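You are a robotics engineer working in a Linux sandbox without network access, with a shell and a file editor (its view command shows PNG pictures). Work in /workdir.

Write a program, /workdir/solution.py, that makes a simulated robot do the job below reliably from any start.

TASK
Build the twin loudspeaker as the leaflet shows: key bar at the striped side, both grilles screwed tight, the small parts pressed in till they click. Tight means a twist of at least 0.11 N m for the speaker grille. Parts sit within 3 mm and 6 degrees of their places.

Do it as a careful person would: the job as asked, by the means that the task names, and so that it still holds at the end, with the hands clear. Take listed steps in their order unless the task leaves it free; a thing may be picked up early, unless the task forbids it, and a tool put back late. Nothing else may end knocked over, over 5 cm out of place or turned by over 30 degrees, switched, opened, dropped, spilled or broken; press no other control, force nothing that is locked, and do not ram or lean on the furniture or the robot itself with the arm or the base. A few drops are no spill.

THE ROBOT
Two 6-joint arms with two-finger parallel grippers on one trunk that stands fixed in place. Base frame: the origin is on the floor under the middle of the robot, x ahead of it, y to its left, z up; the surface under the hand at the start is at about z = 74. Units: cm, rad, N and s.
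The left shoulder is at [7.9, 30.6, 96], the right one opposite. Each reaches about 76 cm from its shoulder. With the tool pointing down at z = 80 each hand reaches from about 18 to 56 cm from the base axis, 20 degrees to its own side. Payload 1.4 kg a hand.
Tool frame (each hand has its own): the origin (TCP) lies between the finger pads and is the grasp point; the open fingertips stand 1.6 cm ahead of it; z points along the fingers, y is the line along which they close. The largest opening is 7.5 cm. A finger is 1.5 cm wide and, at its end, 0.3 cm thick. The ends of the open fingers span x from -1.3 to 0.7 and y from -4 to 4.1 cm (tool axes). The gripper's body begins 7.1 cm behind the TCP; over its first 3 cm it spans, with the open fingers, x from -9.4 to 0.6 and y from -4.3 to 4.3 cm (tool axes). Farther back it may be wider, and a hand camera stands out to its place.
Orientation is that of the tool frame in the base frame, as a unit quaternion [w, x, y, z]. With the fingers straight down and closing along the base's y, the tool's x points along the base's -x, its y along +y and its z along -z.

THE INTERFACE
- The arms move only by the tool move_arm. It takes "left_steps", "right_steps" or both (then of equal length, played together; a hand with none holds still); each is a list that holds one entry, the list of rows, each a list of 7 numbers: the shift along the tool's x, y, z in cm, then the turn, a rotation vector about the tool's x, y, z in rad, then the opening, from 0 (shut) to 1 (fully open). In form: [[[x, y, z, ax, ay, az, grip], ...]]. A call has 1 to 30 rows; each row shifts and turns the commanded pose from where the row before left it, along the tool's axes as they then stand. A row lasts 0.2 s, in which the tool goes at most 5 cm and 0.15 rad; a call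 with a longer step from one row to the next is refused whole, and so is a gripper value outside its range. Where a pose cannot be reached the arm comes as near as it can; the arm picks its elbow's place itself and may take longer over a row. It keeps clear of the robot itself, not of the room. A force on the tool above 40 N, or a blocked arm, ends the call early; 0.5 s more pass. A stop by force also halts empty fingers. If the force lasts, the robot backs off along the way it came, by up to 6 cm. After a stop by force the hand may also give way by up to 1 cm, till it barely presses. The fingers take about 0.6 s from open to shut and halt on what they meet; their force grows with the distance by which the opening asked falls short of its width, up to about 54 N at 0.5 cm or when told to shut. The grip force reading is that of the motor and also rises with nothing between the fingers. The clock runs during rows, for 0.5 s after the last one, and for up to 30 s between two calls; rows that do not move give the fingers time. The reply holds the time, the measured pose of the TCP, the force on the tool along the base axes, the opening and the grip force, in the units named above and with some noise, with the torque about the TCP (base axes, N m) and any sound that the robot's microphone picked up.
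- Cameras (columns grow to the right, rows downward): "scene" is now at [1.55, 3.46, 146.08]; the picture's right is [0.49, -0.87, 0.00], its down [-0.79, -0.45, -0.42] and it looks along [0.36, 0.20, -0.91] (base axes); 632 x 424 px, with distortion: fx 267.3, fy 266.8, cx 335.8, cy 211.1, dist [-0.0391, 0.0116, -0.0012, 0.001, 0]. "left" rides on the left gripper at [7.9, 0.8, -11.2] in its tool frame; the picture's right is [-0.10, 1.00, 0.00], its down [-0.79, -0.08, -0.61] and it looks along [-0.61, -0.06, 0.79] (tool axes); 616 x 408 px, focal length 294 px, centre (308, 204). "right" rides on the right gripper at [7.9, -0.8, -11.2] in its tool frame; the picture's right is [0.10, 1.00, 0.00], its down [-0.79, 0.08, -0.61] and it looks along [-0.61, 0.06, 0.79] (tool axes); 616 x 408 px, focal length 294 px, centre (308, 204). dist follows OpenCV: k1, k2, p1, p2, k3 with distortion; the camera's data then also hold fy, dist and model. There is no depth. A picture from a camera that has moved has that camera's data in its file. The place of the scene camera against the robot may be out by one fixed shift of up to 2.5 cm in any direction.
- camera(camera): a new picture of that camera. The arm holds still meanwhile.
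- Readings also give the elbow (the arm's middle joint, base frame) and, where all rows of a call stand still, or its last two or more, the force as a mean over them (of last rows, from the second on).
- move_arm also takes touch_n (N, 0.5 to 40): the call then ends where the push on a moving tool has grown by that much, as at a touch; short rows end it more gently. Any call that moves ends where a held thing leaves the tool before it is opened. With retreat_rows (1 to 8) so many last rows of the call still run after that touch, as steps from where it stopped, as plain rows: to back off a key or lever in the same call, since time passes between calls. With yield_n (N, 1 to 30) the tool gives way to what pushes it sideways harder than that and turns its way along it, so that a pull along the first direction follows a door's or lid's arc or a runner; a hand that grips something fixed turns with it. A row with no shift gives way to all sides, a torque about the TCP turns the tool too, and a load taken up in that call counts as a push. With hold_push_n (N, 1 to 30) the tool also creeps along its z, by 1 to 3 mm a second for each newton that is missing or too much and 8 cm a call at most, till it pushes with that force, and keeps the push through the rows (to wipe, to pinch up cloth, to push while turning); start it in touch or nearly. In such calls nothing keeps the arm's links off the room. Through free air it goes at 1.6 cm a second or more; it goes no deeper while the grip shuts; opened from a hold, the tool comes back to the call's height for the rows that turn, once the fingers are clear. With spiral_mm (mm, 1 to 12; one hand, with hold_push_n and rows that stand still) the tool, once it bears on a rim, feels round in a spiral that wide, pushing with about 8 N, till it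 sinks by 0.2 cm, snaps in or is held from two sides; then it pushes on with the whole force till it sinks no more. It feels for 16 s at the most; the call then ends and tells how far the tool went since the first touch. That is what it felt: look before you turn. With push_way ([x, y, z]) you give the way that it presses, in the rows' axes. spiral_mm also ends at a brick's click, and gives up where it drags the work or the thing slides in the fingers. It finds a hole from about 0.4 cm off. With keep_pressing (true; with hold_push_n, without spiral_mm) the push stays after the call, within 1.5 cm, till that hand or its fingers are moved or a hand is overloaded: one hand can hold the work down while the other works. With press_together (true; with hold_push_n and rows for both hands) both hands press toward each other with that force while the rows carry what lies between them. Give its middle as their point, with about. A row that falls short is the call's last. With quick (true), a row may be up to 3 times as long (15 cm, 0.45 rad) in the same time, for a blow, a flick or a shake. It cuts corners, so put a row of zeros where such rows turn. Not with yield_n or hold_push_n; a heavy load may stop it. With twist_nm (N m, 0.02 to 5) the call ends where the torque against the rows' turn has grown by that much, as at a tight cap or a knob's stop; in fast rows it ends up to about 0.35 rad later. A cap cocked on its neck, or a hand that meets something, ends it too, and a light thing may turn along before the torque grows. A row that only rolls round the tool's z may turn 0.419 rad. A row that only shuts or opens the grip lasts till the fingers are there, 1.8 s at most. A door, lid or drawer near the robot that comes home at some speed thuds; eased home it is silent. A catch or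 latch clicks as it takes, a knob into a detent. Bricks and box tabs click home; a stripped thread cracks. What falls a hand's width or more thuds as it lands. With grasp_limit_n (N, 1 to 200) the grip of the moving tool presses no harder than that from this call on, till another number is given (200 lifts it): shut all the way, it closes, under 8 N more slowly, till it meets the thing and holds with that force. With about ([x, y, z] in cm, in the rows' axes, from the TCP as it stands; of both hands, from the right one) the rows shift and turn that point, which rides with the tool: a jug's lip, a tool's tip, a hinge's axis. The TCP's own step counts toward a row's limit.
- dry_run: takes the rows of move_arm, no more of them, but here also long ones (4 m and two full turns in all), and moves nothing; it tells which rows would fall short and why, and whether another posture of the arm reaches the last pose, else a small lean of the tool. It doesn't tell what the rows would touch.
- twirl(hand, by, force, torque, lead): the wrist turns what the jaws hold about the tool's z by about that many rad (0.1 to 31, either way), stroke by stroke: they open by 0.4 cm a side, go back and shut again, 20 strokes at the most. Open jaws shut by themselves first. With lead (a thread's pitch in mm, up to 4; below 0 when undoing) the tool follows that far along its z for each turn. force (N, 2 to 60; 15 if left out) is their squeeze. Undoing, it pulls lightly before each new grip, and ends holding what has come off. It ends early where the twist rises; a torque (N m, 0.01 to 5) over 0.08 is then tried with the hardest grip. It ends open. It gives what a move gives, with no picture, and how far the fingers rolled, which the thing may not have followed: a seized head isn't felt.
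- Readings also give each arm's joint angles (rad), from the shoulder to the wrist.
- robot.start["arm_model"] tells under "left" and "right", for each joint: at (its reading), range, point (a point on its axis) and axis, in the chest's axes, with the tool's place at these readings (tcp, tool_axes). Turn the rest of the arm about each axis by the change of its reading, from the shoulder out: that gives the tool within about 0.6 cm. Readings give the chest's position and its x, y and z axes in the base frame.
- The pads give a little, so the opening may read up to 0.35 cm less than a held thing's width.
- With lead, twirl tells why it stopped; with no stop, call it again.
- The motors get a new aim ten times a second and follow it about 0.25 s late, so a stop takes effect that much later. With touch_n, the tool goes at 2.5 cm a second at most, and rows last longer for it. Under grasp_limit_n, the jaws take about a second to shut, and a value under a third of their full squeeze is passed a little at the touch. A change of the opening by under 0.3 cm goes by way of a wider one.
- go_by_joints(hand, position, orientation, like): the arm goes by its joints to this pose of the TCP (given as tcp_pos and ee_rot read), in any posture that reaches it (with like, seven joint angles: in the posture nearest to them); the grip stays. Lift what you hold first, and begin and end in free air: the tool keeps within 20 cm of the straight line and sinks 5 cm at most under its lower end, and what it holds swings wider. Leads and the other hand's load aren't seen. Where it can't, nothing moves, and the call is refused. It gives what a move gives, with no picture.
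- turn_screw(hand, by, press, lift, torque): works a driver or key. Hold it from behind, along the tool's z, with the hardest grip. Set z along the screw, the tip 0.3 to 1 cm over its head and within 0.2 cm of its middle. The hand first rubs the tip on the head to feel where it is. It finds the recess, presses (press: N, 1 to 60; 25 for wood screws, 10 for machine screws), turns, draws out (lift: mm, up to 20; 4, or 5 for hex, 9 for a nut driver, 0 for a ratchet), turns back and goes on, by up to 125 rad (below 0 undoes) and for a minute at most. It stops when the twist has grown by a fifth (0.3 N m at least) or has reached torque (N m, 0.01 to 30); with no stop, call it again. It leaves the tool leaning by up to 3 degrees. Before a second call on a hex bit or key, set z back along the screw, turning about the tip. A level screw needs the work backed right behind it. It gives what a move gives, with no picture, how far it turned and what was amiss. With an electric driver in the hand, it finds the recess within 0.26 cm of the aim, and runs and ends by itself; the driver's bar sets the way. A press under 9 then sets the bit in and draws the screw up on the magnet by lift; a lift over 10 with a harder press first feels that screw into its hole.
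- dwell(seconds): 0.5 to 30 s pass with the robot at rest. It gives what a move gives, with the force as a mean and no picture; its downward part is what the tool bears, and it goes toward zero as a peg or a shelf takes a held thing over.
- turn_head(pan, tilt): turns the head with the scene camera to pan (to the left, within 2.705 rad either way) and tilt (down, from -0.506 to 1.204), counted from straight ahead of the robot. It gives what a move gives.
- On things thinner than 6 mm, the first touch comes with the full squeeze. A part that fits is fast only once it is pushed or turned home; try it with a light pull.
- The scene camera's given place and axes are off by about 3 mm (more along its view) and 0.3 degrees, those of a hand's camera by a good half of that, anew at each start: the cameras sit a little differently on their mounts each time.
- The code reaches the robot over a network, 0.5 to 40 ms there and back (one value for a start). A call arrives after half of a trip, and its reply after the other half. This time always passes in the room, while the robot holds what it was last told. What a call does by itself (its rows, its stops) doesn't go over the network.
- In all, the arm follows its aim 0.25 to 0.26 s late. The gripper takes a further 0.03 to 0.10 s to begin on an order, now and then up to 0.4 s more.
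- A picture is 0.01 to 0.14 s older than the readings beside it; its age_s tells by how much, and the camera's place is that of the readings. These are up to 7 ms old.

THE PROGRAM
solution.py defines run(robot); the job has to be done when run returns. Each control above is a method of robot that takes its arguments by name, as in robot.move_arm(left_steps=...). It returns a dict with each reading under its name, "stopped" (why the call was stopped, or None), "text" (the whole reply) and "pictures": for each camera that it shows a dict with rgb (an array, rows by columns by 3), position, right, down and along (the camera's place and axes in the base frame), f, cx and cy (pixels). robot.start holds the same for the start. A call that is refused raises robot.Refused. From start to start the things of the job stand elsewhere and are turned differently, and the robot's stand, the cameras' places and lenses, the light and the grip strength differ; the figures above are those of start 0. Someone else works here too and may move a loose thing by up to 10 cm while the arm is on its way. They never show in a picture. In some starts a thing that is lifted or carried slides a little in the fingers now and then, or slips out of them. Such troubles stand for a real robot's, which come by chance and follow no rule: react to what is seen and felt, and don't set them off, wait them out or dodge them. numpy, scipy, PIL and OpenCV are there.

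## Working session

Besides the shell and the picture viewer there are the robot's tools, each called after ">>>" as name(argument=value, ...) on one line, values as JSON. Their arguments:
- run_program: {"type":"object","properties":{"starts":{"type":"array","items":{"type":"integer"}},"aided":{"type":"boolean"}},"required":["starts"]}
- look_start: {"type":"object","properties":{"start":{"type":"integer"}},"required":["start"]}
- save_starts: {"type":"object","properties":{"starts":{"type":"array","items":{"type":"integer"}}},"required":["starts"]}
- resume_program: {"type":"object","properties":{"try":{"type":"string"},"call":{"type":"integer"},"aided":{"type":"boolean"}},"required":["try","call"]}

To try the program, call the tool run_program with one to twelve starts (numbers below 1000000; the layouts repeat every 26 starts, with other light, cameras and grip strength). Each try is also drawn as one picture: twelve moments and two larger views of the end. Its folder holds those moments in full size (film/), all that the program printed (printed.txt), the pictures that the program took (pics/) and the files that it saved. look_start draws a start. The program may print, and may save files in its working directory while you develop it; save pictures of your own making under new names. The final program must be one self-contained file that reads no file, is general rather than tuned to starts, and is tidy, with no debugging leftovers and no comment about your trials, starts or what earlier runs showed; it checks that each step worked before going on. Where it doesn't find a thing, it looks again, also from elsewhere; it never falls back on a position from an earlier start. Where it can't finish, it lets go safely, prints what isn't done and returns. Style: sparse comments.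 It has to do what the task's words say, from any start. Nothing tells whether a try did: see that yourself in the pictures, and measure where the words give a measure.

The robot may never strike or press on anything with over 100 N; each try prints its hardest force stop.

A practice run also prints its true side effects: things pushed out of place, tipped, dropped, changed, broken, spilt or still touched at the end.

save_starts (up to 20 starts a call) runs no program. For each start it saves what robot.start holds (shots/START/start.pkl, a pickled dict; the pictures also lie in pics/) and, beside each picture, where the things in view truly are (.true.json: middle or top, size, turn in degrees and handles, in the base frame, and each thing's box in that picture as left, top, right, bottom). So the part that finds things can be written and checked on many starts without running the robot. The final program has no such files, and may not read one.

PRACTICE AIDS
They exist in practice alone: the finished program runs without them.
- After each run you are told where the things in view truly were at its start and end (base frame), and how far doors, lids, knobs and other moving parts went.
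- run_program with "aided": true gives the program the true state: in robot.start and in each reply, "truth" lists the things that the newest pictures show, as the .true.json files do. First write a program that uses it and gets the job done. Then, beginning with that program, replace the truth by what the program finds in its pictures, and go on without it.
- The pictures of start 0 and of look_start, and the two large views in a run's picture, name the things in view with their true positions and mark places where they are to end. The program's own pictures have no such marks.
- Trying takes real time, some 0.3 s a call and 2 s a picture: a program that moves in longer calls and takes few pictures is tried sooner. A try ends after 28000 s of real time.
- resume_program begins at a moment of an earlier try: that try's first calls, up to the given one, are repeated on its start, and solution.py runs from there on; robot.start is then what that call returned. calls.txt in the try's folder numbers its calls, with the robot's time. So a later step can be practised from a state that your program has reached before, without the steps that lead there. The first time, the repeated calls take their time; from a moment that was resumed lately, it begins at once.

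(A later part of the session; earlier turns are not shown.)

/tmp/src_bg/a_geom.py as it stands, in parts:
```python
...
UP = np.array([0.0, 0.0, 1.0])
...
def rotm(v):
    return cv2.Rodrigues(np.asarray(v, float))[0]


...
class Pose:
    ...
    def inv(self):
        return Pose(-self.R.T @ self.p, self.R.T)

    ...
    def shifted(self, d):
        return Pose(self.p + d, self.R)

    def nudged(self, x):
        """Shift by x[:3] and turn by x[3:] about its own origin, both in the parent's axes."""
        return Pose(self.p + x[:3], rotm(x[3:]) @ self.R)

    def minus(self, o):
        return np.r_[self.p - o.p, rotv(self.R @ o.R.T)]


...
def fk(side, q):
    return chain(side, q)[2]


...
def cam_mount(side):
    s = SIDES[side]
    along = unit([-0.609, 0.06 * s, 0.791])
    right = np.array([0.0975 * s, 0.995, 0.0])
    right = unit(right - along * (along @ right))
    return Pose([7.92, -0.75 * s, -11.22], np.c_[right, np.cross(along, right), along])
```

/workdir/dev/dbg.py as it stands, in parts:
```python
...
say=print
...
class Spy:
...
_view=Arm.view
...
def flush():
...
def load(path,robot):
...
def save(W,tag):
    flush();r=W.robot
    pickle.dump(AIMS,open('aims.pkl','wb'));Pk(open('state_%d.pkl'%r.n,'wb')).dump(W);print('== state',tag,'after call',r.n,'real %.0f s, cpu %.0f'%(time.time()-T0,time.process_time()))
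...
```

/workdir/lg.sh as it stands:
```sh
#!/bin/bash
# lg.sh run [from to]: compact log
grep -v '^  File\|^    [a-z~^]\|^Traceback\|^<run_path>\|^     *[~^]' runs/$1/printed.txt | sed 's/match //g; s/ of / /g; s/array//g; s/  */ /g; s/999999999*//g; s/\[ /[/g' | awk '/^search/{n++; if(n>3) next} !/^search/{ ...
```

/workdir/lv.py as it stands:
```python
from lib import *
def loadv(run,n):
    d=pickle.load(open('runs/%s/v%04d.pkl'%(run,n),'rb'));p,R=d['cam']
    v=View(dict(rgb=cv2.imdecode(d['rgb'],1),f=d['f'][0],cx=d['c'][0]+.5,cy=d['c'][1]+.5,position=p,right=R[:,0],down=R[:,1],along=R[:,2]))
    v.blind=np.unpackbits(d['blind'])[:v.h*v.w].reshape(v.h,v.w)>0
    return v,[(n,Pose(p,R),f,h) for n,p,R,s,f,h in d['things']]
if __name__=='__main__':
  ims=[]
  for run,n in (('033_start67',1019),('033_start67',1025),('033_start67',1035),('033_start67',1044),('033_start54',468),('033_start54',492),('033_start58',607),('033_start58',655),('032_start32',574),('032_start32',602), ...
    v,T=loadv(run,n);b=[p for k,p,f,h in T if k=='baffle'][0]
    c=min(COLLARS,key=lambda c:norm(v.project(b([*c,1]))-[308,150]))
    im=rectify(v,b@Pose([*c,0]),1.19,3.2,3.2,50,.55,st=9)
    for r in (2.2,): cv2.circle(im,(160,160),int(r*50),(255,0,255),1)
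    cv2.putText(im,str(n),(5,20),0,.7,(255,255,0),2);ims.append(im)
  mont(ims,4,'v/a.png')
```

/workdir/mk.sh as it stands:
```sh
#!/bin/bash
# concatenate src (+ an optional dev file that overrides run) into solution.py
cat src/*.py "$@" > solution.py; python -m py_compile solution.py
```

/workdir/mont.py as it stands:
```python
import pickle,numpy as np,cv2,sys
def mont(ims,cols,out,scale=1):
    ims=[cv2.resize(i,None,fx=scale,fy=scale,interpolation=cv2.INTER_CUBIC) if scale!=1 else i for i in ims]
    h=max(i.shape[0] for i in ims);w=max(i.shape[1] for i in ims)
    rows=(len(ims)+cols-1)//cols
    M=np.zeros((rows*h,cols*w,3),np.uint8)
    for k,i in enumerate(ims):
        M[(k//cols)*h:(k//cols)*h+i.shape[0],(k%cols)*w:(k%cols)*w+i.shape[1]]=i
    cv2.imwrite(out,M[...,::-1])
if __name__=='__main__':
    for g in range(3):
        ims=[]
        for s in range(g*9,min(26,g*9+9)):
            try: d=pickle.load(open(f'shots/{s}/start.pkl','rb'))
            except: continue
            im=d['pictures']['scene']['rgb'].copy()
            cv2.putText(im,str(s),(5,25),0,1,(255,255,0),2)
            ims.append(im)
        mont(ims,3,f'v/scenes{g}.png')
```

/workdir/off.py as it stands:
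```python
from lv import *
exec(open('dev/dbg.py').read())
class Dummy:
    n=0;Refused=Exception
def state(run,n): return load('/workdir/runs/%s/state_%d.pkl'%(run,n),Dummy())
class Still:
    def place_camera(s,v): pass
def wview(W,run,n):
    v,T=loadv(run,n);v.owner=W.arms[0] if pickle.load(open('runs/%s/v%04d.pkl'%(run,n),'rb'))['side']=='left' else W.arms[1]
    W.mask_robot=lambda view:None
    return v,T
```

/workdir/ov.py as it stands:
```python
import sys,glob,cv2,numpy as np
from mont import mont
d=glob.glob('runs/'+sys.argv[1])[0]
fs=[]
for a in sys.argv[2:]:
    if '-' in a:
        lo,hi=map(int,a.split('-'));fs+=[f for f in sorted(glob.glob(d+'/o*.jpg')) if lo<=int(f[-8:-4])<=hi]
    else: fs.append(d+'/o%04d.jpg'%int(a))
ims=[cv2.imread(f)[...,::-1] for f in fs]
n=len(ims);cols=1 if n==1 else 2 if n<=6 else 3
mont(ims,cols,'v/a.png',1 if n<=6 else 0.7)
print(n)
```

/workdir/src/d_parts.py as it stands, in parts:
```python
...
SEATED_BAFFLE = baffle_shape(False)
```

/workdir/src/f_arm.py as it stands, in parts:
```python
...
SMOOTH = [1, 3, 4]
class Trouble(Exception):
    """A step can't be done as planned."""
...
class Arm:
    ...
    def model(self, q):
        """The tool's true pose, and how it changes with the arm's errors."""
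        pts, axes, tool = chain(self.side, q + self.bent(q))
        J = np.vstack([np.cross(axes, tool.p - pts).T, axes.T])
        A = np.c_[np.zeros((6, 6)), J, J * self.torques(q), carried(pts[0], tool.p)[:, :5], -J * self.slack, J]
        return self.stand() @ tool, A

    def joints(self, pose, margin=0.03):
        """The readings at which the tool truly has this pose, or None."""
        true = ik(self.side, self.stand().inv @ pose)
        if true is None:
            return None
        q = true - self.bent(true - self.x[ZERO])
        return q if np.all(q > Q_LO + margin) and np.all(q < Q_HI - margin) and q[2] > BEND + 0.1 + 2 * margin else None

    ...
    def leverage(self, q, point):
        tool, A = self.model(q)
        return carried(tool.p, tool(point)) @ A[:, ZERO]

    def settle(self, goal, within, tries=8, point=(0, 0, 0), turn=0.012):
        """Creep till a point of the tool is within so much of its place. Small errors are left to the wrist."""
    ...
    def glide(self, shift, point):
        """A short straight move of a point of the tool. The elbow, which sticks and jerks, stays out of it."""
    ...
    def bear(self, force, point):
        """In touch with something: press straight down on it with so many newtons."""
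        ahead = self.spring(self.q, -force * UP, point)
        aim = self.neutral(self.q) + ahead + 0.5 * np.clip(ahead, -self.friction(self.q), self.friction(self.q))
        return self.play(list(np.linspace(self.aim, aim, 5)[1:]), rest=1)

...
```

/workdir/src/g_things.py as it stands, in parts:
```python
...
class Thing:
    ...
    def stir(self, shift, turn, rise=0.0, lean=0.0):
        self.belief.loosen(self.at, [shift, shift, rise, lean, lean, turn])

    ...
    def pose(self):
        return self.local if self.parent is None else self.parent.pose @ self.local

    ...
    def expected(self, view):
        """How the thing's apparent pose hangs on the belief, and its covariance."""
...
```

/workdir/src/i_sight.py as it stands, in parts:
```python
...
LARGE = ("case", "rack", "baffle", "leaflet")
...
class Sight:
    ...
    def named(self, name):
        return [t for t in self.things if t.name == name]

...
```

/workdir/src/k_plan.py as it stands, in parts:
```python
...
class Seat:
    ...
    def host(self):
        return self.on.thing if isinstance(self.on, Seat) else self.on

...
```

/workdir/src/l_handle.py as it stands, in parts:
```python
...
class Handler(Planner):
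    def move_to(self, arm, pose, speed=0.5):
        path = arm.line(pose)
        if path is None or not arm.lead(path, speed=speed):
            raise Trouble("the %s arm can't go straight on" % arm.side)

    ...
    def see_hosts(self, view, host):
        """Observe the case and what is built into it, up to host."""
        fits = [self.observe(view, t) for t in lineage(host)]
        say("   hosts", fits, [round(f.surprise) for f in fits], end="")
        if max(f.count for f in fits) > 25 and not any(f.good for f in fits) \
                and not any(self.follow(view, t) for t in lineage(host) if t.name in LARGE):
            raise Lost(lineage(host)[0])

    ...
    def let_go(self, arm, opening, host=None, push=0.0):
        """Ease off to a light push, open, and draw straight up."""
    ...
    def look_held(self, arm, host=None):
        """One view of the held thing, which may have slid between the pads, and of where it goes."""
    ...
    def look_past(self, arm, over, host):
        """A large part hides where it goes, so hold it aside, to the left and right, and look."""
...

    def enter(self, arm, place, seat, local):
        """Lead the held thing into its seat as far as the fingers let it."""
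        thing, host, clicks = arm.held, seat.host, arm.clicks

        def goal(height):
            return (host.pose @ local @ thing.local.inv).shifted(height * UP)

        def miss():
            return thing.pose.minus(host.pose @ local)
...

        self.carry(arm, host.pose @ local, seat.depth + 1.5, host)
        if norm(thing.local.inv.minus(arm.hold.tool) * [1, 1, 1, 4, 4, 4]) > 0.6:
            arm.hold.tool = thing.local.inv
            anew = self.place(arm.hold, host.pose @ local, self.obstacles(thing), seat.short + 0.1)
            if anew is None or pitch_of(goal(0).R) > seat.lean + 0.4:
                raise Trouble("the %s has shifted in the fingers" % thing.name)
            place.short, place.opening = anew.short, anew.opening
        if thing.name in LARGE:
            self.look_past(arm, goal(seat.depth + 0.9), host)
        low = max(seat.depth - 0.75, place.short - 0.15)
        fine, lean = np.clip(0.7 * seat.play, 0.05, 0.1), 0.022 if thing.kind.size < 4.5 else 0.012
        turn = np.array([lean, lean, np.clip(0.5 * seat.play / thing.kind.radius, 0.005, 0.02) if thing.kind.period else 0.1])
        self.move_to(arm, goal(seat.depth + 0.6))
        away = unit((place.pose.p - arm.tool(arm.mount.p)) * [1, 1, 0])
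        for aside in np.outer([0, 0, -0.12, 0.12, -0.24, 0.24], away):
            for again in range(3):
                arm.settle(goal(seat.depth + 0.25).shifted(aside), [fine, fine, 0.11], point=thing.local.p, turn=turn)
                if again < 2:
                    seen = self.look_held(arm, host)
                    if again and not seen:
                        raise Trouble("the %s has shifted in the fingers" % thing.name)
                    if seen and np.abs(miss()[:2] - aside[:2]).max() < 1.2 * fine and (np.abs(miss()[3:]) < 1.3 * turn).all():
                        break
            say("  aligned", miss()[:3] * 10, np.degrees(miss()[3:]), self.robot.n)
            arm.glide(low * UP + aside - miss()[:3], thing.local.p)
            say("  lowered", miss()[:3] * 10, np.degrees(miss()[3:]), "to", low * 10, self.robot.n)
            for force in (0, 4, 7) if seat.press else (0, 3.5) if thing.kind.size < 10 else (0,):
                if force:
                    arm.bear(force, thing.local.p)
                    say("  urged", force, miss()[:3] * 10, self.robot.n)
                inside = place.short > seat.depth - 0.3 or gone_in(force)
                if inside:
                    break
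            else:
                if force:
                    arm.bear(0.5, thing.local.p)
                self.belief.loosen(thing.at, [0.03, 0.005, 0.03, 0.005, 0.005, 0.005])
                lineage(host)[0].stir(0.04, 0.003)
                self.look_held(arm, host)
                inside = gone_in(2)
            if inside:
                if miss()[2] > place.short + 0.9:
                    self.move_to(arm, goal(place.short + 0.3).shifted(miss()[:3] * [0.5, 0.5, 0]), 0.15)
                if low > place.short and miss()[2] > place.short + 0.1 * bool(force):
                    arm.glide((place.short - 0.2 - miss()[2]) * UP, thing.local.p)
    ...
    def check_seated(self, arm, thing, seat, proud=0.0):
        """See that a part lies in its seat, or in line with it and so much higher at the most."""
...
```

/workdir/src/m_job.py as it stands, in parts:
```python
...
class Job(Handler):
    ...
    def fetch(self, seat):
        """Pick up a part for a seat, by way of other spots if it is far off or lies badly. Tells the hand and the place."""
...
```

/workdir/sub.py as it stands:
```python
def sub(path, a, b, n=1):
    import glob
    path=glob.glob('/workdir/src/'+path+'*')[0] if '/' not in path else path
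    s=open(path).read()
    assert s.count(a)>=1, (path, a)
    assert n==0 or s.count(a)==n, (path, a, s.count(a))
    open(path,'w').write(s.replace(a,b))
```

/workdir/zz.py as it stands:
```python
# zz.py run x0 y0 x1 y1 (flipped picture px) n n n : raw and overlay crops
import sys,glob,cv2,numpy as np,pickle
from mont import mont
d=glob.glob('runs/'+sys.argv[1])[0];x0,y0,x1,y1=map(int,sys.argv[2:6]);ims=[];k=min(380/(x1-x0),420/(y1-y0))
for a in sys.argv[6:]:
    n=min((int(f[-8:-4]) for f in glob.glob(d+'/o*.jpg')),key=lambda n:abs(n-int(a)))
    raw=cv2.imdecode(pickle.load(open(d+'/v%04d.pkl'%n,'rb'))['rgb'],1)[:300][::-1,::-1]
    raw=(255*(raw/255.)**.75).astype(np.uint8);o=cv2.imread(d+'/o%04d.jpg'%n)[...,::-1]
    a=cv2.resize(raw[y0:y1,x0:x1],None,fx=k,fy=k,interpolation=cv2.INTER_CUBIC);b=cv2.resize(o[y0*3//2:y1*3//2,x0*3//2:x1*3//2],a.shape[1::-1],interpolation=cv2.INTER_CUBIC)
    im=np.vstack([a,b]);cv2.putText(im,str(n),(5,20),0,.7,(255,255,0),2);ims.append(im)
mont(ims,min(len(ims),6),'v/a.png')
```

```bash
cd /workdir; python - <<'E'
from sub import sub
sub('l_','''        if thing.name in LARGE:
            self.look_past(arm, goal(seat.depth + 0.9), host)
''','''        if thing.name in LARGE:
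            self.look_past(arm, goal(seat.depth + 0.9), host)
            return self.lay_in(arm, host, local)
''')
sub('l_','''    def enter(self, arm, place, seat, local):''','''    def lay_in(self, arm, host, local):
        """Lead a plate corner first into its seat, up against both walls, and lay it down."""
        def spot(height, inset):
            return host.pose(local(corner + [-side * inset, inset, height]))

        def tool(pose, height, inset):
            return (host.pose @ pose @ thing.local.inv).shifted(spot(height, inset) - spot(0, 0))

        thing = arm.held
        for side in (1, -1, 1, -1):
            corner = np.array([10.94 * side, -5.44, 0])
            tipped = local @ Pose(corner, rotm([0.046, 0.023 * side, 0])) @ Pose(-corner)
            for again in range(2):
                point, q = thing.local(corner), arm.joints(tool(tipped, 0.33, -0.11), 0.0)
                if q is None:
                    raise Trouble("out of reach")
                q[SMOOTH] += np.linalg.solve(arm.leverage(q, point)[:3, SMOOTH], spot(1.0, 0.25) - spot(0.33, -0.11))
                if not again:
                    self.move_to(arm, arm.model(q)[0], 0.25)
                arm.settle(arm.model(q)[0], [0.1, 0.1, 0.15], point=point, turn=np.array([0.01, 0.01, 0.007]))
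                if not again and not self.look_held(arm, host):
                    raise Trouble("the %s has shifted in the fingers" % thing.name)
            for height, inset in ((0.33, 0.25), (0.33, -0.28), (-0.05, -0.28)):
                arm.glide(spot(height, inset) - thing.pose(corner), point)
                say("  corner", (local.inv(host.pose.inv(thing.pose(corner))) - corner) * [-10 * side, 10, 10], np.degrees((host.pose.inv @ thing.pose).minus(local)[3:]), self.robot.n)
            self.move_to(arm, tool(local, -0.1, -0.15), 0.15)
            off = (host.pose.inv @ thing.pose).minus(local)
            say("  laid", off[:3] * 10, np.degrees(off[3:]), arm.force, self.robot.n)
            if off[2] + 10.94 * abs(off[4]) + 5.44 * abs(off[3]) < 0.42:
                return
            self.move_to(arm, tool(local, 1.4, 0), 0.25)
            host.stir(0.1, 0.008)
            self.look_held(arm, host)
        raise Trouble("the %s doesn't go in" % thing.name)

    def enter(self, arm, place, seat, local):''')
sub('l_','''(0, 3.5) if thing.kind.size < 10 else (0,):''','''(0, 3.5):''')
sub('l_','''                if force:
                    arm.bear(0.5, thing.local.p)
''','''                arm.bear(0.5, thing.local.p)
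''')
E
cat > dev/t3.py <<'E'
def run(robot):
    robot=Spy(robot);W=load('/workdir/runs/033_start67/state_332.pkl',robot)
    try:
        seat=W.plan[5]
        arm,place=W.fetch(seat);thing=arm.held;host=seat.host
        thing.home=local=host.pose.inv@place.pose
        W.enter(arm,place,seat,local);save(W,'laid')
        for err in ([.15,.15,0,0,0,0],[-.15,-.15,0,0,0,0],[0,0,0,0,0,.012],[0,0,0,0,0,-.012],[.1,-.1,.1,0,0,.008],[-.1,.1,-.1,0,0,-.008]):
            W.look_held(arm,host);off=(host.pose.inv@thing.pose).minus(local);print('SEEN',off[:3]*10,np.degrees(off[3:]),'case',host.pose.p,np.degrees(host.pose.yaw))
            W.move_to(arm,(host.pose@local@thing.local.inv).shifted(1.5*UP),.25)
            print('ERR',err)
            try: W.lay_in(arm,host,local.nudged(np.array(err)))
            except Trouble as e: print('TROUBLE',e)
        arm.bear(3,thing.local.p);W.let_go(arm,place.opening,host);thing.shape=SEATED_BAFFLE
        W.check_seated(arm,thing,seat);save(W,'end')
    except Exception: traceback.print_exc();save(W,'failed')
    flush()
E
./mk.sh dev/dbg.py dev/t3.py
```

```text
(no output)
```

>>> resume_program(try="033_start67", call=332)

```text
start 67: the program ran to its end; ended at 765 s after 181 calls; force stops 0; side effects: none; picture: runs/034_start67/film.png
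truly, at the start (base frame, cm): speaker case middle [58.3, -3.7, 76.5], turned 100.0 degrees; battery pack middle [30.8, 1.1, 74.9], turned 104.0 degrees; amplifier board middle [58.7, 15.7, 74.7], turned 33.0 degrees; damping pad middle [70.3, 31.5, 75.0], turned 51.0 degrees; damping pad middle [40.5, 7.7, 75.0], turned -78.0 degrees; baffle plate middle [35.0, 25.3, 74.7], turned -157.0 degrees; speaker driver middle [35.2, -38.6, 75.5], turned -171.0 degrees; speaker driver middle [38.0, -30.2, 75.5], turned -114.0 degrees; radio module middle [38.4, -13.2, 74.7], turned 72.0 degrees; push rivet middle [22.0, -41.4, 75.0], turned 84.0 degrees; push rivet middle [29.1, -6.2, 75.0], turned 85.0 degrees; push rivet middle [27.2, -22.9, 75.0], turned 63.0 degrees; push rivet middle [39.2, -21.6, 75.0], turned 110.0 degrees; speaker grille middle [61.2, -36.7, 74.6], turned -138.0 degrees; speaker grille middle [50.9, -53.9, 74.6], turned 168.0 degrees; tweeter middle [58.8, -28.2, 75.1], turned 37.0 degrees
truly, at the end (base frame, cm): speaker case middle [35.1, 7.7, 76.5], turned 11.0 degrees; battery pack middle [30.6, 5.4, 75.5], turned -169.0 degrees; damping pad middle [39.4, 12.3, 75.6], turned 11.0 degrees; damping pad middle [29.5, 10.4, 75.6], turned -170.0 degrees; baffle plate middle [35.1, 7.7, 79.1], turned 11.0 degrees; speaker driver middle [35.2, -38.6, 75.5], turned -171.0 degrees; speaker driver middle [38.0, -30.2, 75.5], turned -114.0 degrees; push rivet middle [22.0, -41.4, 75.0], turned 84.0 degrees; push rivet middle [29.1, -6.2, 75.0], turned 85.0 degrees; push rivet middle [27.2, -22.9, 75.0], turned 63.0 degrees; speaker grille middle [61.2, -36.7, 74.6], turned -138.0 degrees; speaker grille middle [50.9, -53.9, 74.6], turned 168.0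 degrees; tweeter middle [58.8, -28.2, 75.1], turned 37.0 degrees; bass tube middle [40.8, -8.2, 75.7], turned 56.0 degrees; red button middle [40.3, -1.7, 74.8], turned 176.0 degrees; white button middle [35.1, -7.4, 74.8], turned -92.0 degrees
]
   hosts [match 0.76 of 45] [1]   SLID match 0.52 of 573   held match 0.68 of 571 1 [ 2.76 -3.8   2.66] [2.39 0.37 9.53] 454
  corner [2.94 3.2  2.62] [2.4  1.73 0.11] 463
  corner [0.93 2.41 0.4 ] [2.15 1.28 0.52] 464
  corner [0.16 3.73 0.01] [2.65 0.62 0.83] 465
  laid [-1.25  1.17  1.5 ] [0.91 0.21 0.6 ] [ 2.1 -5.7 -1.2] 466
   hosts [match 0.81 of 114] [1]   held match 0.57 of 544 1 [ 2.76 -3.8   2.66] [ 0.95  0.32 10.18] 467
SEEN [-1.05 -0.25  1.53] [ 0.97  0.24 -0.11] case [36.25  7.58 74.  ] 10.292144450207271
ERR [0.1, -0.1, 0.1, 0, 0, 0.008]
   hosts [match 0.77 of 68] [0]   held match 0.69 of 573 1 [ 2.76 -3.8   2.65] [ 2.69  2.28 10.61] 471
  corner [2.54 3.71 4.23] [ 3.53  2.15 -0.08] 472
  corner [-2.29 -4.64  6.59] [1.82 0.87 0.12] 473
  corner [-4.55 -4.44  3.66] [2.56 0.52 0.17] 474
  laid [ 3.58 -5.27  5.89] [-0.49 -0.42  0.12] [ 1.8 -3.3  1.4] 475
   hosts [match 0.52 of 19] [1]   held match 0.70 of 575 0 [ 2.76 -3.8   2.65] [-0.02 -0.2  10.82] 477
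   hosts [match 0.74 of 67] [2]   held match 0.69 of 574 0 [ 2.76 -3.8   2.65] [ 3.41 -2.39 10.94] 480
  corner [2.38 2.42 5.31] [ 3.58 -2.52 -0.08] 482
  corner [-1.27  3.3   0.3 ] [ 3.9  -1.29 -0.11] 483
  corner [-1.55  3.02  0.26] [ 3.8  -1.17 -0.13] 484
  laid [0.98 2.28 3.73] [ 1.16 -1.1   0.  ] [ 3.  -5.4 -2.3] 485
   hosts [match 0.43 of 20] [2]   held match 0.69 of 575 0 [ 2.76 -3.79  2.65] [ 0.2  -0.06 10.66] 487
   hosts [match 0.75 of 44] [2]   held match 0.69 of 574 0 [ 2.76 -3.79  2.65] [ 2.63  2.21 10.59] 491
  corner [3.14 3.12 1.8 ] [ 3.41  2.26 -0.15] 493
  corner [ 2.4   3.31 -0.91] [ 3.61  2.06 -0.03] 494
  corner [ 2.17  3.53 -1.13] [4.06 1.43 0.16] 495
  laid [-2.77  2.65  0.42] [1.19 0.69 0.01] [-0.1 -3.5 -0.8] 496
   hosts [match 0.79 of 89] [1]   held match 0.57 of 565 0 [ 2.76 -3.79  2.65] [ 1.08  0.71 10.87] 497
SEEN [-1.44  0.25  1.58] [1.14 0.61 0.34] case [36.25  7.56 74.  ] 10.5257720538841
ERR [-0.1, 0.1, -0.1, 0, 0, -0.008]
   hosts [match 0.77 of 68] [1]   held match 0.63 of 576 1 [ 2.76 -3.79  2.65] [ 2.69  2.28 10.2 ] 501
  corner [3.61 2.98 1.43] [3.26 2.79 0.11] 504
  corner [ 0.61  0.97 -0.14] [3.04 2.19 0.32] 505
  corner [-0.13  1.81 -0.27] [3.14 1.94 0.57] 506
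  laid [-0.01  0.47  2.81] [0.59 0.26 0.42] [ 1.7 -3.4  0.5] 507
   hosts [match 0.79 of 197] [3]  seated? [match 0.83 of 463, match 0.83 of 463] [0, 3] [array([-0.9,  0.8,  0.3, -0.1, -0. , -0.1]), array([-0.9,  0.8,  0.3, -0.1,  0. , -0.1])] 513
== state end after call 513 real 712 s, cpu 44
```

```bash
cd /workdir; W=150 ./lg.sh 034_start67 | sed 's/^ hosts.*held/ held/' | head -90
```

```text
fit baffle at 35.7, 25.8 left pitch -11 cost 3.8 short 0.0
 grip miss [0.92 0.52 0.26] width 2.35 2.4 49.7 343
 held 0.74 564 0 [2.67 -3.8 2.81] [-0.08 0.46 9.97] 348
 held 0.66 564 0 [2.67 -3.8 2.81] [0.27 0.24 9.44] 350
 held 0.71 564 0 [2.67 -3.8 2.81] [0.15 0.16 9.84] 352
 held 0.68 564 0 [2.67 -3.8 2.81] [2.62 2.32 10.11] 355
 corner [2.99 4.81 1.87] [3.28 2.33 0.4 ] 356
 corner [1.46 2.61 -1.15] [2.91 1.98 0.46] 357
 corner [0.62 3.15 -0.95] [3.18 1.61 0.46] 358
 laid [-0.53 2.39 0.55] [0.63 0.15 0.3 ] [1. -4.2 -0.8] 359
== state laid after call 359 real 444 s, cpu 12
 held 0.53 551 0 [2.67 -3.8 2.81] [0.6 0.07 9.96] 360
SEEN [-0.34 0.16 1.04] [0.61 0.02 0.16] case [36.1 7.75 74. ] 9.807432184804505
ERR [0.15, 0.15, 0, 0, 0, 0]
 held 0.67 564 0 [2.67 -3.8 2.81] [2.68 2.1 9.72] 364
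 corner [2.81 2.61 4.77] [3. 2. -0.09] 367
 corner [-2.11 -1.9 5.63] [2.03 0.51 0.36] 368
 corner [-2.85 -4.64 5.36] [1.7 0.15 0.26] 369
 laid [2.89 -5.96 6.33] [-0.69 -0.58 -0.1 ] [1.5 -3. 1.5] 370
 held 0.65 564 1 [2.67 -3.8 2.81] [-0.19 0.17 9.71] 372
 held 0.65 564 1 [2.67 -3.8 2.81] [3.31 -2.46 9.95] 375
 corner [2.01 3.36 2.42] [3.52 -2.52 0.18] 376
 corner [-2.71 -0.36 3.16] [2.52 -1.18 0.1 ] 377
 corner [-2.95 -0.65 1.27] [2.51 -1.05 0.1 ] 378
 laid [-2.69 -0.04 3.59] [0.84 -1.01 0.16] [0. -3.2 -0.1] 379
 held 0.65 564 0 [2.67 -3.8 2.81] [0.44 -0.09 9.98] 381
 held 0.66 564 0 [2.67 -3.8 2.81] [2.39 1.85 10.07] 386
 corner [2.33 1.35 6. ] [2.49 1.62 0.11] 388
 corner [1.32 2.36 4.15] [2.95 0.67 0.51] 389
 corner [1.39 2.42 2.27] [3.71 -0.27 0.53] 390
 laid [-1.93 0.07 3.34] [0.58 -0.29 0.01] [0.3 -4.2 -0.1] 391
 held 0.56 566 0 [2.67 -3.8 2.81] [0.36 0.08 9.96] 393
 held 0.57 566 0 [2.67 -3.8 2.81] [3.32 -2.58 10.36] 398
 corner [1.21 3.95 1.89] [3.7 -2.53 0.05] 401
 corner [-3.28 -0.07 1.97] [2.62 -1.16 -0.03] 402
 corner [-3.29 -0.25 1.69] [2.58 -1.17 -0.03] 403
 laid [-2.6 -0.02 3.18] [0.8 -0.37 -0.04] [0.4 -2.9 1.6] 404
 held 0.57 566 0 [2.67 -3.8 2.81] [0.5 0.14 10.15] 406
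TROUBLE the baffle doesn't go in
 held 0.57 566 0 [2.67 -3.8 2.81] [0.49 0.11 10.15] 407
SEEN [1.08 2.29 12.21] [0.5 0.07 0.16] case [36.19 7.64 74. ] 9.994519131007307
ERR [-0.15, -0.15, 0, 0, 0, 0]
 held 0.60 568 1 [2.67 -3.8 2.81] [2.57 2.26 10.05] 411
 corner [2.96 3.34 2.74] [3.09 2.29 0.23] 412
 corner [0.7 3.84 -2.22] [3.5 1.79 0.31] 413
 corner [0.23 4.28 -2.16] [3.49 1.6 0.44] 414
 laid [-0.15 3.24 2.38] [1.11 0.17 0.18] [1.5 -2.7 -0.5] 415
 held 0.60 537 1 [2.67 -3.8 2.81] [1.09 0.15 10.02] 416
SEEN [-1.05 -0.3 2.2 ] [1.1 0.06 0.05] case [36.2 7.66 74. ] 9.968822466411323
ERR [0, 0, 0, 0, 0, 0.012]
 held 0.60 567 0 [2.67 -3.8 2.81] [2.59 2.36 10.59] 421
 corner [3. 3.35 2.91] [3.17 2.16 -0.05] 422
 corner [1.49 4.06 2.76] [3.29 1.52 0.36] 423
 corner [1.45 3.81 -0.21] [3.86 0.88 0.25] 424
 laid [-1.88 2.18 2.81] [0.83 0.52 -0.15] [0.5 -2.6 0.3] 425
 held 0.66 571 1 [2.71 -3.8 2.74] [0.25 -1.77 10.65] 427
 held 0.67 571 0 [2.71 -3.8 2.74] [3.12 -2.08 10.72] 430
 corner [1.45 4.27 1.13] [3.67 -1.79 0.05] 431
 corner [-1.16 2.48 2.33] [3.08 -0.92 0.02] 432
 corner [-0.86 2.02 1.38] [3. -0.96 0.03] 433
 laid [1.07 2.27 4.42] [1.37 -1.22 0.09] [2.3 -3. -0.5] 434
 held 0.66 573 0 [2.71 -3.8 2.74] [0.56 0.12 10.79] 436
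 held 0.68 571 0 [2.71 -3.8 2.74] [2.75 2.1 10.83] 439
 corner [2.62 2.11 5.41] [2.94 1.88 -0.16] 441
 corner [1.32 3.11 2.99] [3.59 1.16 0.01] 442
 corner [1.6 3.21 -0.01] [4.27 0.66 -0. ] 443
 laid [-2.09 2.17 2.99] [1.06 0.36 -0.16] [0. -2.7 1.7] 444
 held 0.52 570 1 [2.71 -3.8 2.74] [0.37 0.1 10.86] 446
 held 0.53 572 1 [2.71 -3.8 2.74] [3.6 -2.3 11.01] 449
TROUBLE the baffle has shifted in the fingers
 held 0.53 572 1 [2.71 -3.8 2.74] [3.59 -2.31 11.02] 450
SEEN [3.54 1.44 17.86] [3.37 -2.62 0.73] case [36.23 7.56 74. ] 10.29100590972561
ERR [0, 0, 0, 0, 0, -0.012]
 held 0.68 571 1 [2.76 -3.8 2.66] [2.39 0.37 9.53] 454
 corner [2.94 3.2 2.62] [2.4 1.73 0.11] 463
 corner [0.93 2.41 0.4 ] [2.15 1.28 0.52] 464
 corner [0.16 3.73 0.01] [2.65 0.62 0.83] 465
 laid [-1.25 1.17 1.5 ] [0.91 0.21 0.6 ] [2.1 -5.7 -1.2] 466
 held 0.57 544 1 [2.76 -3.8 2.66] [0.95 0.32 10.18] 467
SEEN [-1.05 -0.25 1.53] [0.97 0.24 -0.11] case [36.25 7.58 74. ] 10.292144450207271
ERR [0.1, -0.1, 0.1, 0, 0, 0.008]
 held 0.69 573 1 [2.76 -3.8 2.65] [2.69 2.28 10.61] 471
 corner [2.54 3.71 4.23] [3.53 2.15 -0.08] 472
 corner [-2.29 -4.64 6.59] [1.82 0.87 0.12] 473
 corner [-4.55 -4.44 3.66] [2.56 0.52 0.17] 474
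 laid [3.58 -5.27 5.89] [-0.49 -0.42 0.12] [1.8 -3.3 1.4] 475
 held 0.70 575 0 [2.76 -3.8 2.65] [-0.02 -0.2 10.82] 477
 held 0.69 574 0 [2.76 -3.8 2.65] [3.41 -2.39 10.94] 480
 corner [2.38 2.42 5.31] [3.58 -2.52 -0.08] 482
 corner [-1.27 3.3 0.3 ] [3.9 -1.29 -0.11] 483
```

```bash
cd /workdir; cat > q3.py <<'E'
from off import *
run=sys.argv[1];A=pickle.load(open('runs/%s/aims.pkl'%run,'rb'))
lo,hi=int(sys.argv[2]),int(sys.argv[3]);prev=None
for n,side,ok,aim,q,bias,F,T in A:
    if lo<=n<=hi:
        print(n,ok,'dq',np.degrees(q-prev[1]) if prev else np.degrees(q),'daim',np.degrees(aim-prev[0]) if prev else '','lag',np.degrees(aim-q),F,T)
        prev=aim,q
E
python q3.py 034_start67 350 368; python q3.py 034_start67 418 426; python ov.py 034_start67 350 352 355 360 364 416
```

```text
351 True dq [  51.85   22.58  119.44   35.96  100.41 -117.27] daim  lag [-0.14 -1.01  0.22 -0.76  0.88 -0.13] [ 1.8 -3.9 -2.8] [ 0.02  0.07 -0.03]
353 True dq [ 1.9   5.79 -9.67  7.84 -0.28  1.67] daim [  2.14   6.96 -10.48   8.77  -0.56   2.07] lag [ 0.09  0.15 -0.59  0.16  0.59  0.27] [-3.8  5.2 -0.4] [-0.01 -0.05 -0.01]
354 True dq [-0.06 -0.13  0.06 -0.39 -0.04  0.35] daim [-0.07 -1.3   0.33 -0.66  0.49  0.16] lag [ 0.09 -1.03 -0.32 -0.11  1.12  0.07] [ 1.8 -2.3 -3.6] [-0.01  0.09  0.01]
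356 True dq [-0.11  1.16 -0.18 -0.45  0.02  0.06] daim [-0.02  2.5  -0.32 -0.55 -0.22 -0.05] lag [ 0.18  0.32 -0.46 -0.21  0.88 -0.04] [-3.6  4.5  0.1] [-0.04  0.01  0.04]
357 True dq [ 0.11  0.66  0.13 -1.26  0.24  0.09] daim [-0.14  0.62  0.2  -2.56  0.6   0.  ] lag [-0.07  0.28 -0.39 -1.51  1.24 -0.12] [-1.5  1.8  0.9] [-0.1  -0.07 -0.07]
358 True dq [ 0.11  0.18  0.04 -0.13  0.46  0.05] daim [ 0.05  0.54  0.15 -0.97  0.43  0.06] lag [-0.14  0.65 -0.28 -2.36  1.21 -0.11] [-2.1  0.1  2.8] [-0.02 -0.15 -0.06]
359 True dq [ 0.02 -1.59  4.17 -5.56  0.18 -0.18] daim [-0.1  -2.85  4.33 -4.5  -0.48 -0.65] lag [-0.25 -0.61 -0.12 -1.3   0.55 -0.58] [ 1.  -4.2 -0.8] [0.   0.12 0.06]
361 True dq [-0.04 -1.98 -0.47  2.11 -0.08 -0.14] daim [-0.04 -2.37 -1.11  3.55 -0.23  0.02] lag [-0.26 -1.01 -0.76  0.14  0.4  -0.42] [-1.6  0.1 -4. ] [-0.08 -0.01  0.01]
362 True dq [-0.48  1.45 -3.34  5.35 -0.82 -0.56] daim [-0.44  2.84 -3.46  5.49 -0.63 -0.4 ] lag [-0.22  0.38 -0.88  0.28  0.6  -0.26] [-3.8  5.5 -0.2] [-0.05 -0.04  0.04]
363 True dq [ 0.01 -0.07 -0.03 -0.36  0.12 -0.02] daim [ 0.17 -0.54  0.62 -1.    0.54  0.17] lag [-0.06 -0.09 -0.23 -0.36  1.01 -0.07] [ 0.5  1.2 -0.9] [-0.04  0.09  0.  ]
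365 True dq [ 0.09  0.01 -0.02  0.27  0.02 -0.01] daim [ 0.06  0.06 -0.39  0.94  0.19  0.05] lag [-0.08 -0.04 -0.6   0.3   1.18 -0.02] [-1.   0.  -1.9] [-0.1   0.02 -0.03]
366 True dq [-0.14 -0.02 -0.04 -0.07 -0.04 -0.07] daim [ 0.06 -0.22  0.34 -0.88  0.12 -0.01] lag [ 0.12 -0.24 -0.22 -0.51  1.34  0.04] [ 0.   0.3 -1.5] [-0.05  0.05  0.04]
367 True dq [ 0.    0.82  0.01 -0.77  0.05  0.04] daim [-0.08  1.62  0.03 -1.04  0.03 -0.05] lag [ 0.03  0.56 -0.21 -0.78  1.32 -0.05] [-2.3  2.5  2. ] [-0.12 -0.12  0.01]
368 True dq [ 0.37  0.78  0.11 -2.32  0.99  0.65] daim [-0.02  1.09  0.02 -2.27  0.75  0.01] lag [-0.36  0.87 -0.3  -0.72  1.08 -0.69] [-1.2 -0.1  1.9] [ 0.01 -0.07  0.  ]
418 True dq [  53.41   28.87  108.8    44.51   99.86 -114.88] daim  lag [-0.12  0.36 -0.74  0.19  0.76  0.13] [-1.8  3.2 -1.6] [-0.02 -0.03  0.02]
419 True dq [ 0.03 -0.02  0.03 -0.21  0.11  0.01] daim [ 0.07 -0.51  0.48 -0.83  0.53 -0.13] lag [-0.07 -0.13 -0.29 -0.43  1.18 -0.01] [-0.7  1.3 -0.7] [-0.09  0.08  0.02]
420 True dq [ 0.01 -0.02 -0.01 -0.04  0.02 -0.  ] daim [ 0.04 -0.15  0.08 -0.22  0.23 -0.02] lag [-0.04 -0.26 -0.2  -0.61  1.39 -0.03] [-1.3  2.5 -1.5] [-0.11  0.06  0.01]
422 True dq [ 0.12  1.07  0.02 -0.76  0.28  0.05] daim [ 0.05  1.8  -0.36 -0.4   0.15  0.  ] lag [-0.12  0.47 -0.58 -0.24  1.26 -0.09] [-0.9  1.   1.4] [-0.05  0.02 -0.03]
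423 True dq [ 0.22  0.43 -0.02 -0.51  0.65  0.56] daim [ 0.08  0.82  0.32 -2.39  0.79  0.03] lag [-0.27  0.86 -0.24 -2.13  1.41 -0.61] [-2.9  1.9  3.1] [ 0.   -0.22  0.01]
424 True dq [ 0.4   0.83  0.13 -0.66  0.83  0.24] daim [ 0.21  1.13  0.05 -1.09  0.29  0.52] lag [-0.46  1.16 -0.32 -2.56  0.87 -0.33] [-2.8 -0.9  3.7] [-0.04 -0.06  0.  ]
425 True dq [-0.56 -2.16  3.72 -4.63 -1.14 -0.78] daim [-0.29 -3.55  4.17 -4.23 -1.33 -0.65] lag [-0.19 -0.23  0.12 -2.15  0.68 -0.2 ] [ 0.5 -2.6  0.3] [-0.11  0.29 -0.07]
426 True dq [-0.14 -1.57 -0.14  1.13  0.04 -0.06] daim [-0.06 -2.34 -1.02  3.32  0.41  0.16] lag [-0.11 -1.   -0.76  0.04  1.04  0.02] [-2.3  2.8 -2.7] [-0.13  0.03 -0.02]
6
```

View /workdir/v/a.png

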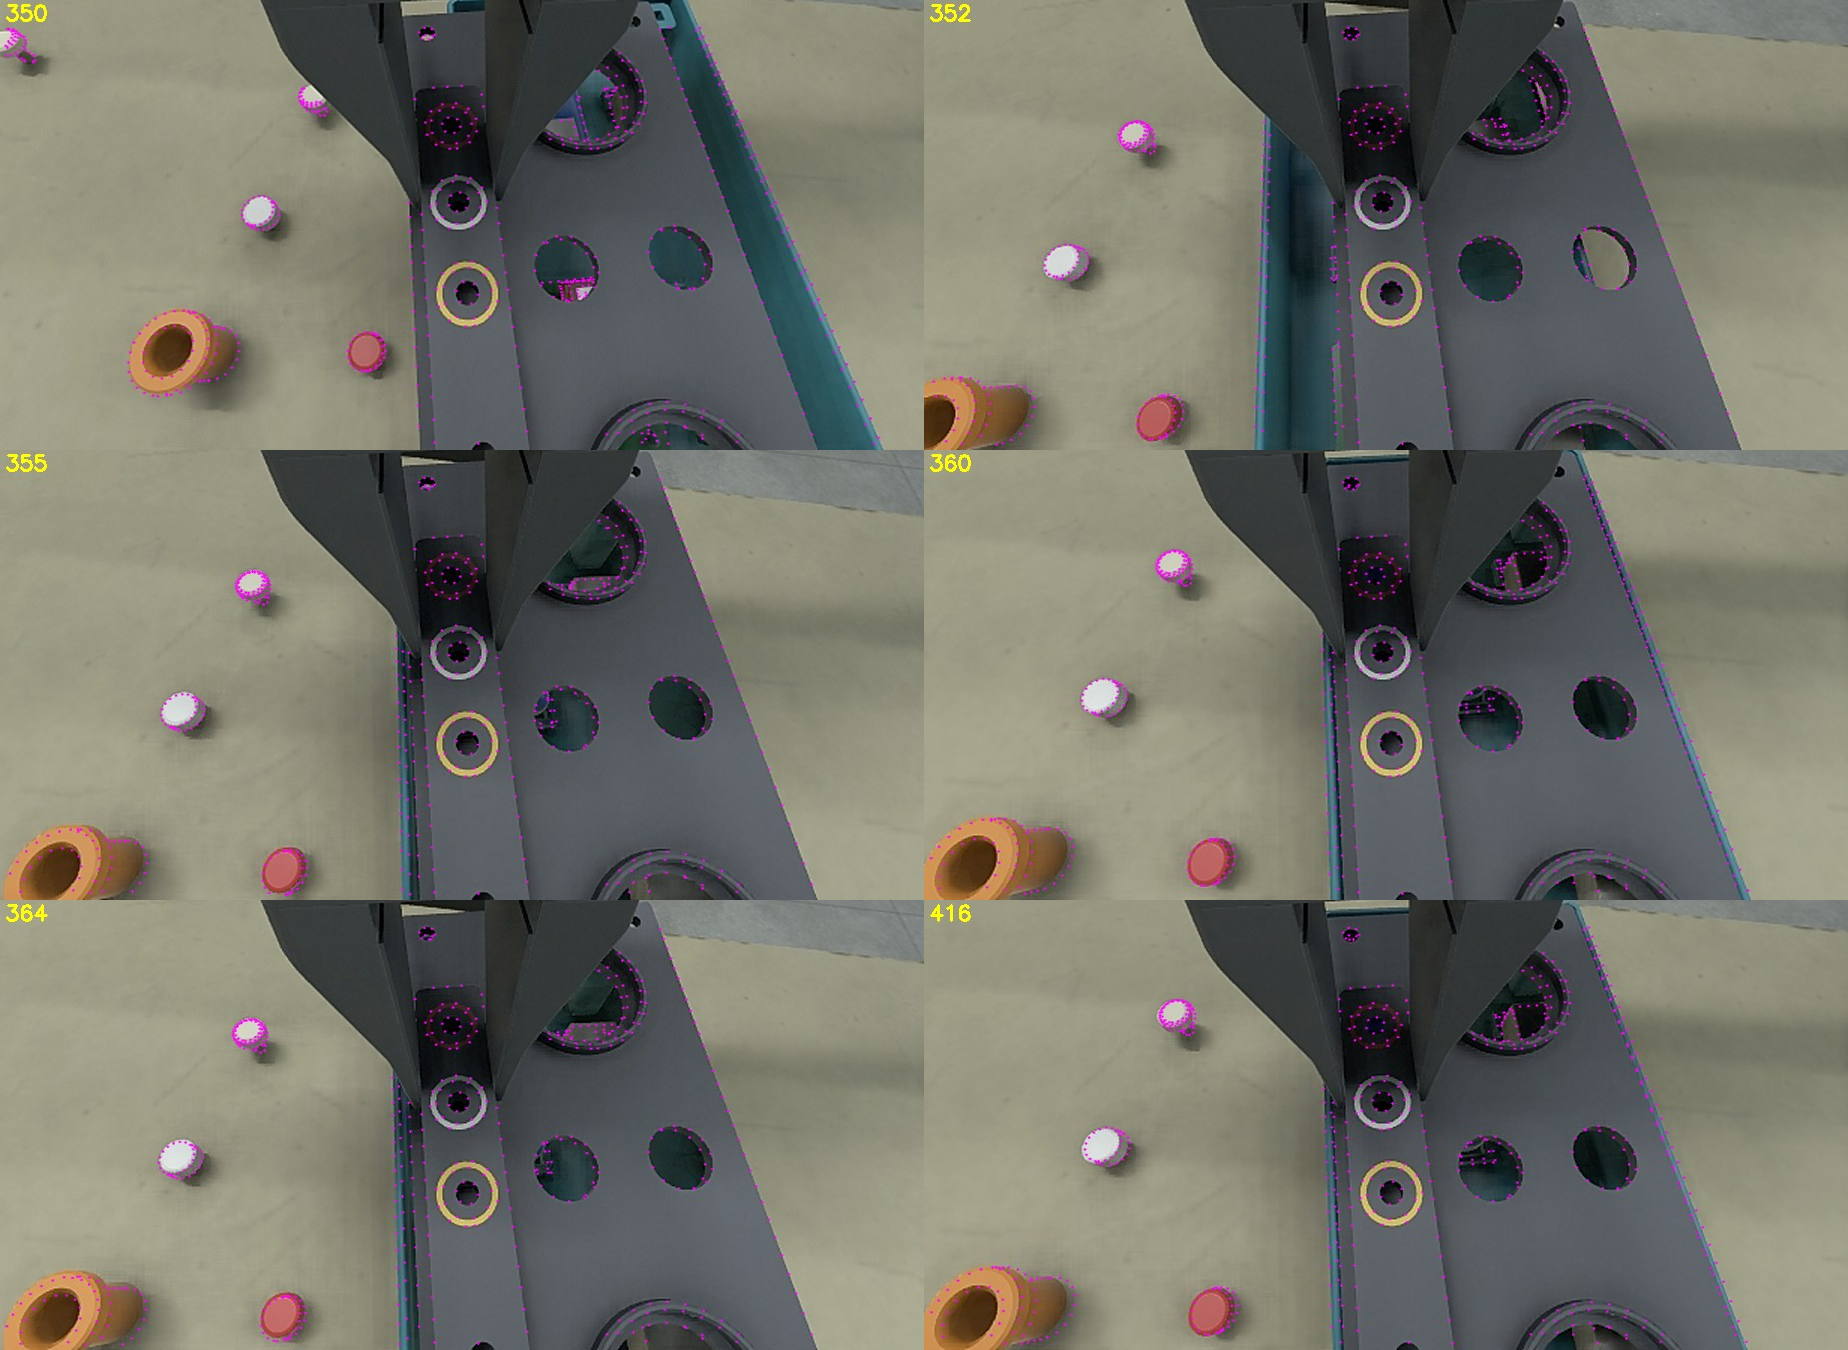

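```bash
cd /workdir; python zz.py 034_start67 240 170 310 290 352 355 360 364 421
```

```text
(no output)
```

View /workdir/v/a.png

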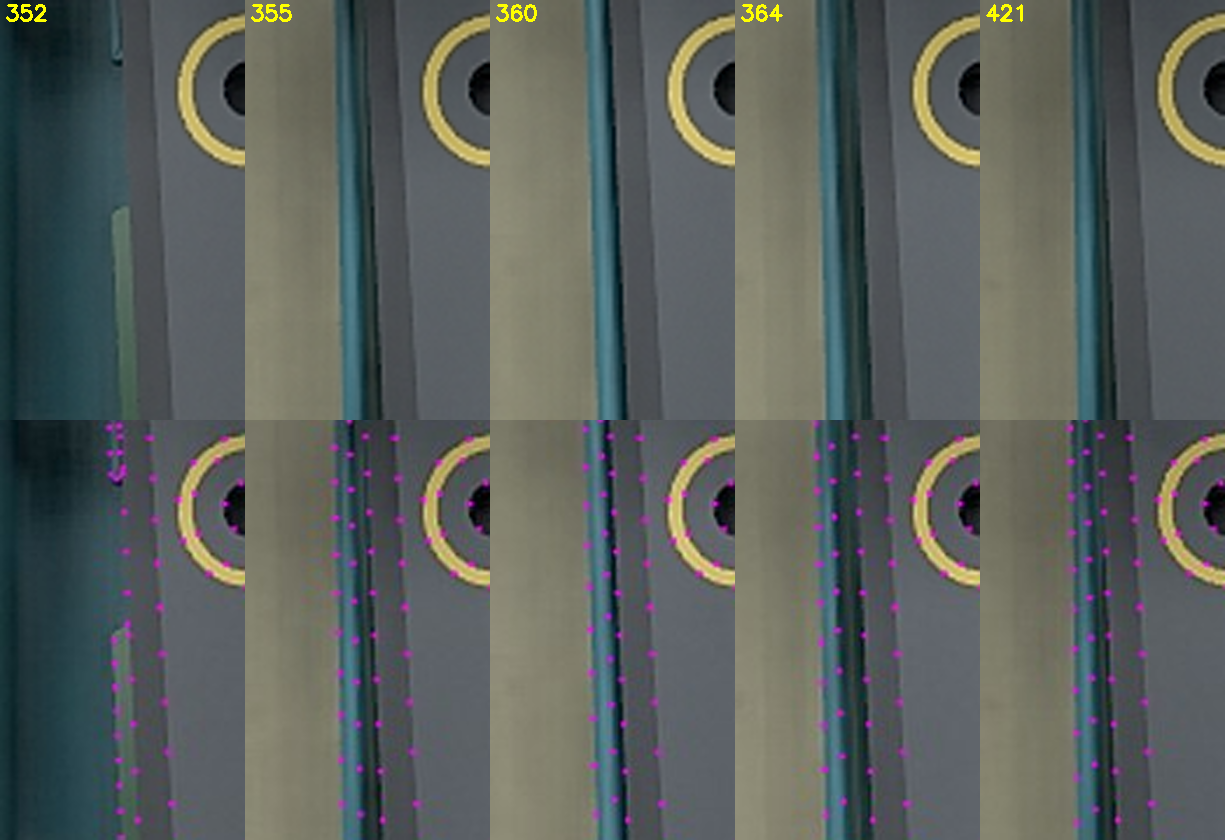

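```bash
cd /workdir; ls runs/034_start67/pics | head -5; ls runs/034_start67/pics | tail -4; cat > q4.py <<'E'
from off import *
import json
run=sys.argv[1];A={a[0]:a for a in pickle.load(open('runs/%s/aims.pkl'%run,'rb'))}
calls=[l.split() for l in open('runs/%s/calls.txt'%run)]
cams=[int(c[0]) for c in calls if c[-1]=='camera' and int(c[0])>int(sys.argv[2])]
fs=sorted(glob.glob('runs/%s/pics/*.json'%run));print(len(fs),len(cams))
for n,f in zip(cams[::-1],fs[::-1]):
    if n-1 not in A: continue
    d=json.load(open(f));a=A[n-1]
    told=Pose(d['position'],np.c_[d['right'],d['down'],d['along']]);tool=told@cam_mount(a[1]).inv
    print(n,f[-14:],tool.minus(fk(a[1],a[4]))*[10,10,10,57,57,57])
E
python q4.py 034_start67 332 | sort -n | head -40
```

```text
375_right.json
375_right.png
380_left.json
380_left.png
385_left.json
549_left.json
549_left.png
562_left.json
562_left.png
37 36
337 /380_left.json [ 0.86 -0.2  -0.11  0.03 -0.08  0.03]
342 /385_left.json [ 0.69 -0.36 -0.2   0.08 -0.05 -0.08]
348 /392_left.json [ 0.48 -1.14 -0.62  0.03 -0.03 -0.04]
350 /394_left.json [ 0.41 -1.37 -0.32  0.04 -0.03 -0.01]
352 /396_left.json [ 0.39 -1.17 -0.24  0.05 -0.04  0.  ]
355 /399_left.json [ 0.56 -1.37 -0.21  0.01 -0.06 -0.  ]
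360 /404_left.json [ 0.45 -1.15 -0.39 -0.01 -0.02 -0.02]
364 /408_left.json [ 0.61 -1.06 -0.22  0.04 -0.05  0.02]
372 /417_left.json [ 0.23 -1.03 -0.48  0.03 -0.02  0.02]
375 /420_left.json [ 0.4  -1.01 -0.54  0.02  0.    0.  ]
381 /426_left.json [ 0.58 -0.91 -0.19  0.06 -0.07  0.07]
386 /431_left.json [ 0.44 -0.95 -0.44 -0.02  0.01  0.06]
393 /438_left.json [ 0.32 -1.32 -0.54 -0.01 -0.06  0.04]
398 /443_left.json [ 0.34 -1.09 -0.49  0.03 -0.03  0.02]
406 /452_left.json [ 0.65 -0.97 -0.41  0.   -0.07  0.06]
411 /457_left.json [ 0.67 -0.85 -0.45  0.02 -0.06  0.06]
416 /462_left.json [ 0.56 -1.11 -0.59  0.01 -0.05  0.03]
421 /467_left.json [ 0.65 -1.15 -0.37 -0.   -0.08  0.01]
427 /473_left.json [ 0.46 -1.01 -0.38  0.05 -0.07 -0.01]
430 /476_left.json [ 0.4  -1.36 -0.54  0.05 -0.09  0.01]
436 /483_left.json [ 0.49 -1.27 -0.16 -0.01 -0.11  0.02]
439 /486_left.json [ 0.48 -1.03 -0.41  0.04 -0.03  0.06]
446 /493_left.json [ 0.37 -0.96 -0.39  0.04 -0.01  0.  ]
449 /496_left.json [ 0.6  -1.26 -0.34 -0.02 -0.05  0.02]
454 /501_left.json [ 0.83 -0.81 -0.08 -0.01 -0.04  0.1 ]
467 /515_left.json [ 0.3  -1.19 -0.4  -0.03 -0.01  0.05]
471 /519_left.json [ 0.64 -1.1  -0.17  0.02 -0.02  0.01]
477 /525_left.json [ 0.59 -1.27 -0.47  0.04 -0.05  0.02]
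480 /528_left.json [ 1.12 -1.1  -0.01 -0.04 -0.23  0.07]
487 /535_left.json [ 0.61 -1.39 -0.01 -0.03 -0.08  0.05]
491 /539_left.json [ 0.46 -0.96 -0.25  0.05 -0.07  0.02]
497 /545_left.json [ 0.39 -1.29 -0.34 -0.03 -0.04  0.01]
501 /549_left.json [ 0.69 -1.   -0.06 -0.05 -0.03  0.02]
513 /562_left.json [ 0.45 -1.06 -0.47 -0.03 -0.05 -0.02]
```

```bash
cd /workdir; cat >> off.py <<'E'
import json
def pic(run,name):
    d=json.load(open('runs/%s/pics/%s.json'%(run,name)));d['rgb']=cv2.imread('runs/%s/pics/%s.png'%(run,name))[...,::-1];return d
E
cat > q5.py <<'E'
from off import *
W=state('034_start67',359);arm=W.arms[0];thing=arm.held;host=W.named('case')[0];local=thing.home
def off(s): print(s,(host.pose.inv@thing.pose).minus(local)*[10,10,10,57,57,57],np.degrees(arm.q),arm.slack)
off('before');v=_view(arm,pic('034_start67','404_left'));off('view')
print(np.array(arm.told)[::6]*[10,10,10,57,57,57],np.median(arm.told,0)*[10,10,10,57,57,57])
print(np.sqrt(np.diag(host.expected(v)[1])))
W.see_hosts(v,host);off('hosts')
E
python q5.py
```

```text
before [-0.53  2.39  0.55  0.62  0.15  0.3 ] [  53.83   28.66  113.98   36.02  100.98 -115.23] [ 1. -1.  1. -1.  1. -1.]Traceback (most recent call last):
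  File "/workdir/q5.py", line 4, in <module>
    off('before');v=_view(arm,pic('034_start67','404_left'));off('view')
                    ^^^^^
NameError: name '_view' is not defined. Did you mean: 'hview'?
```

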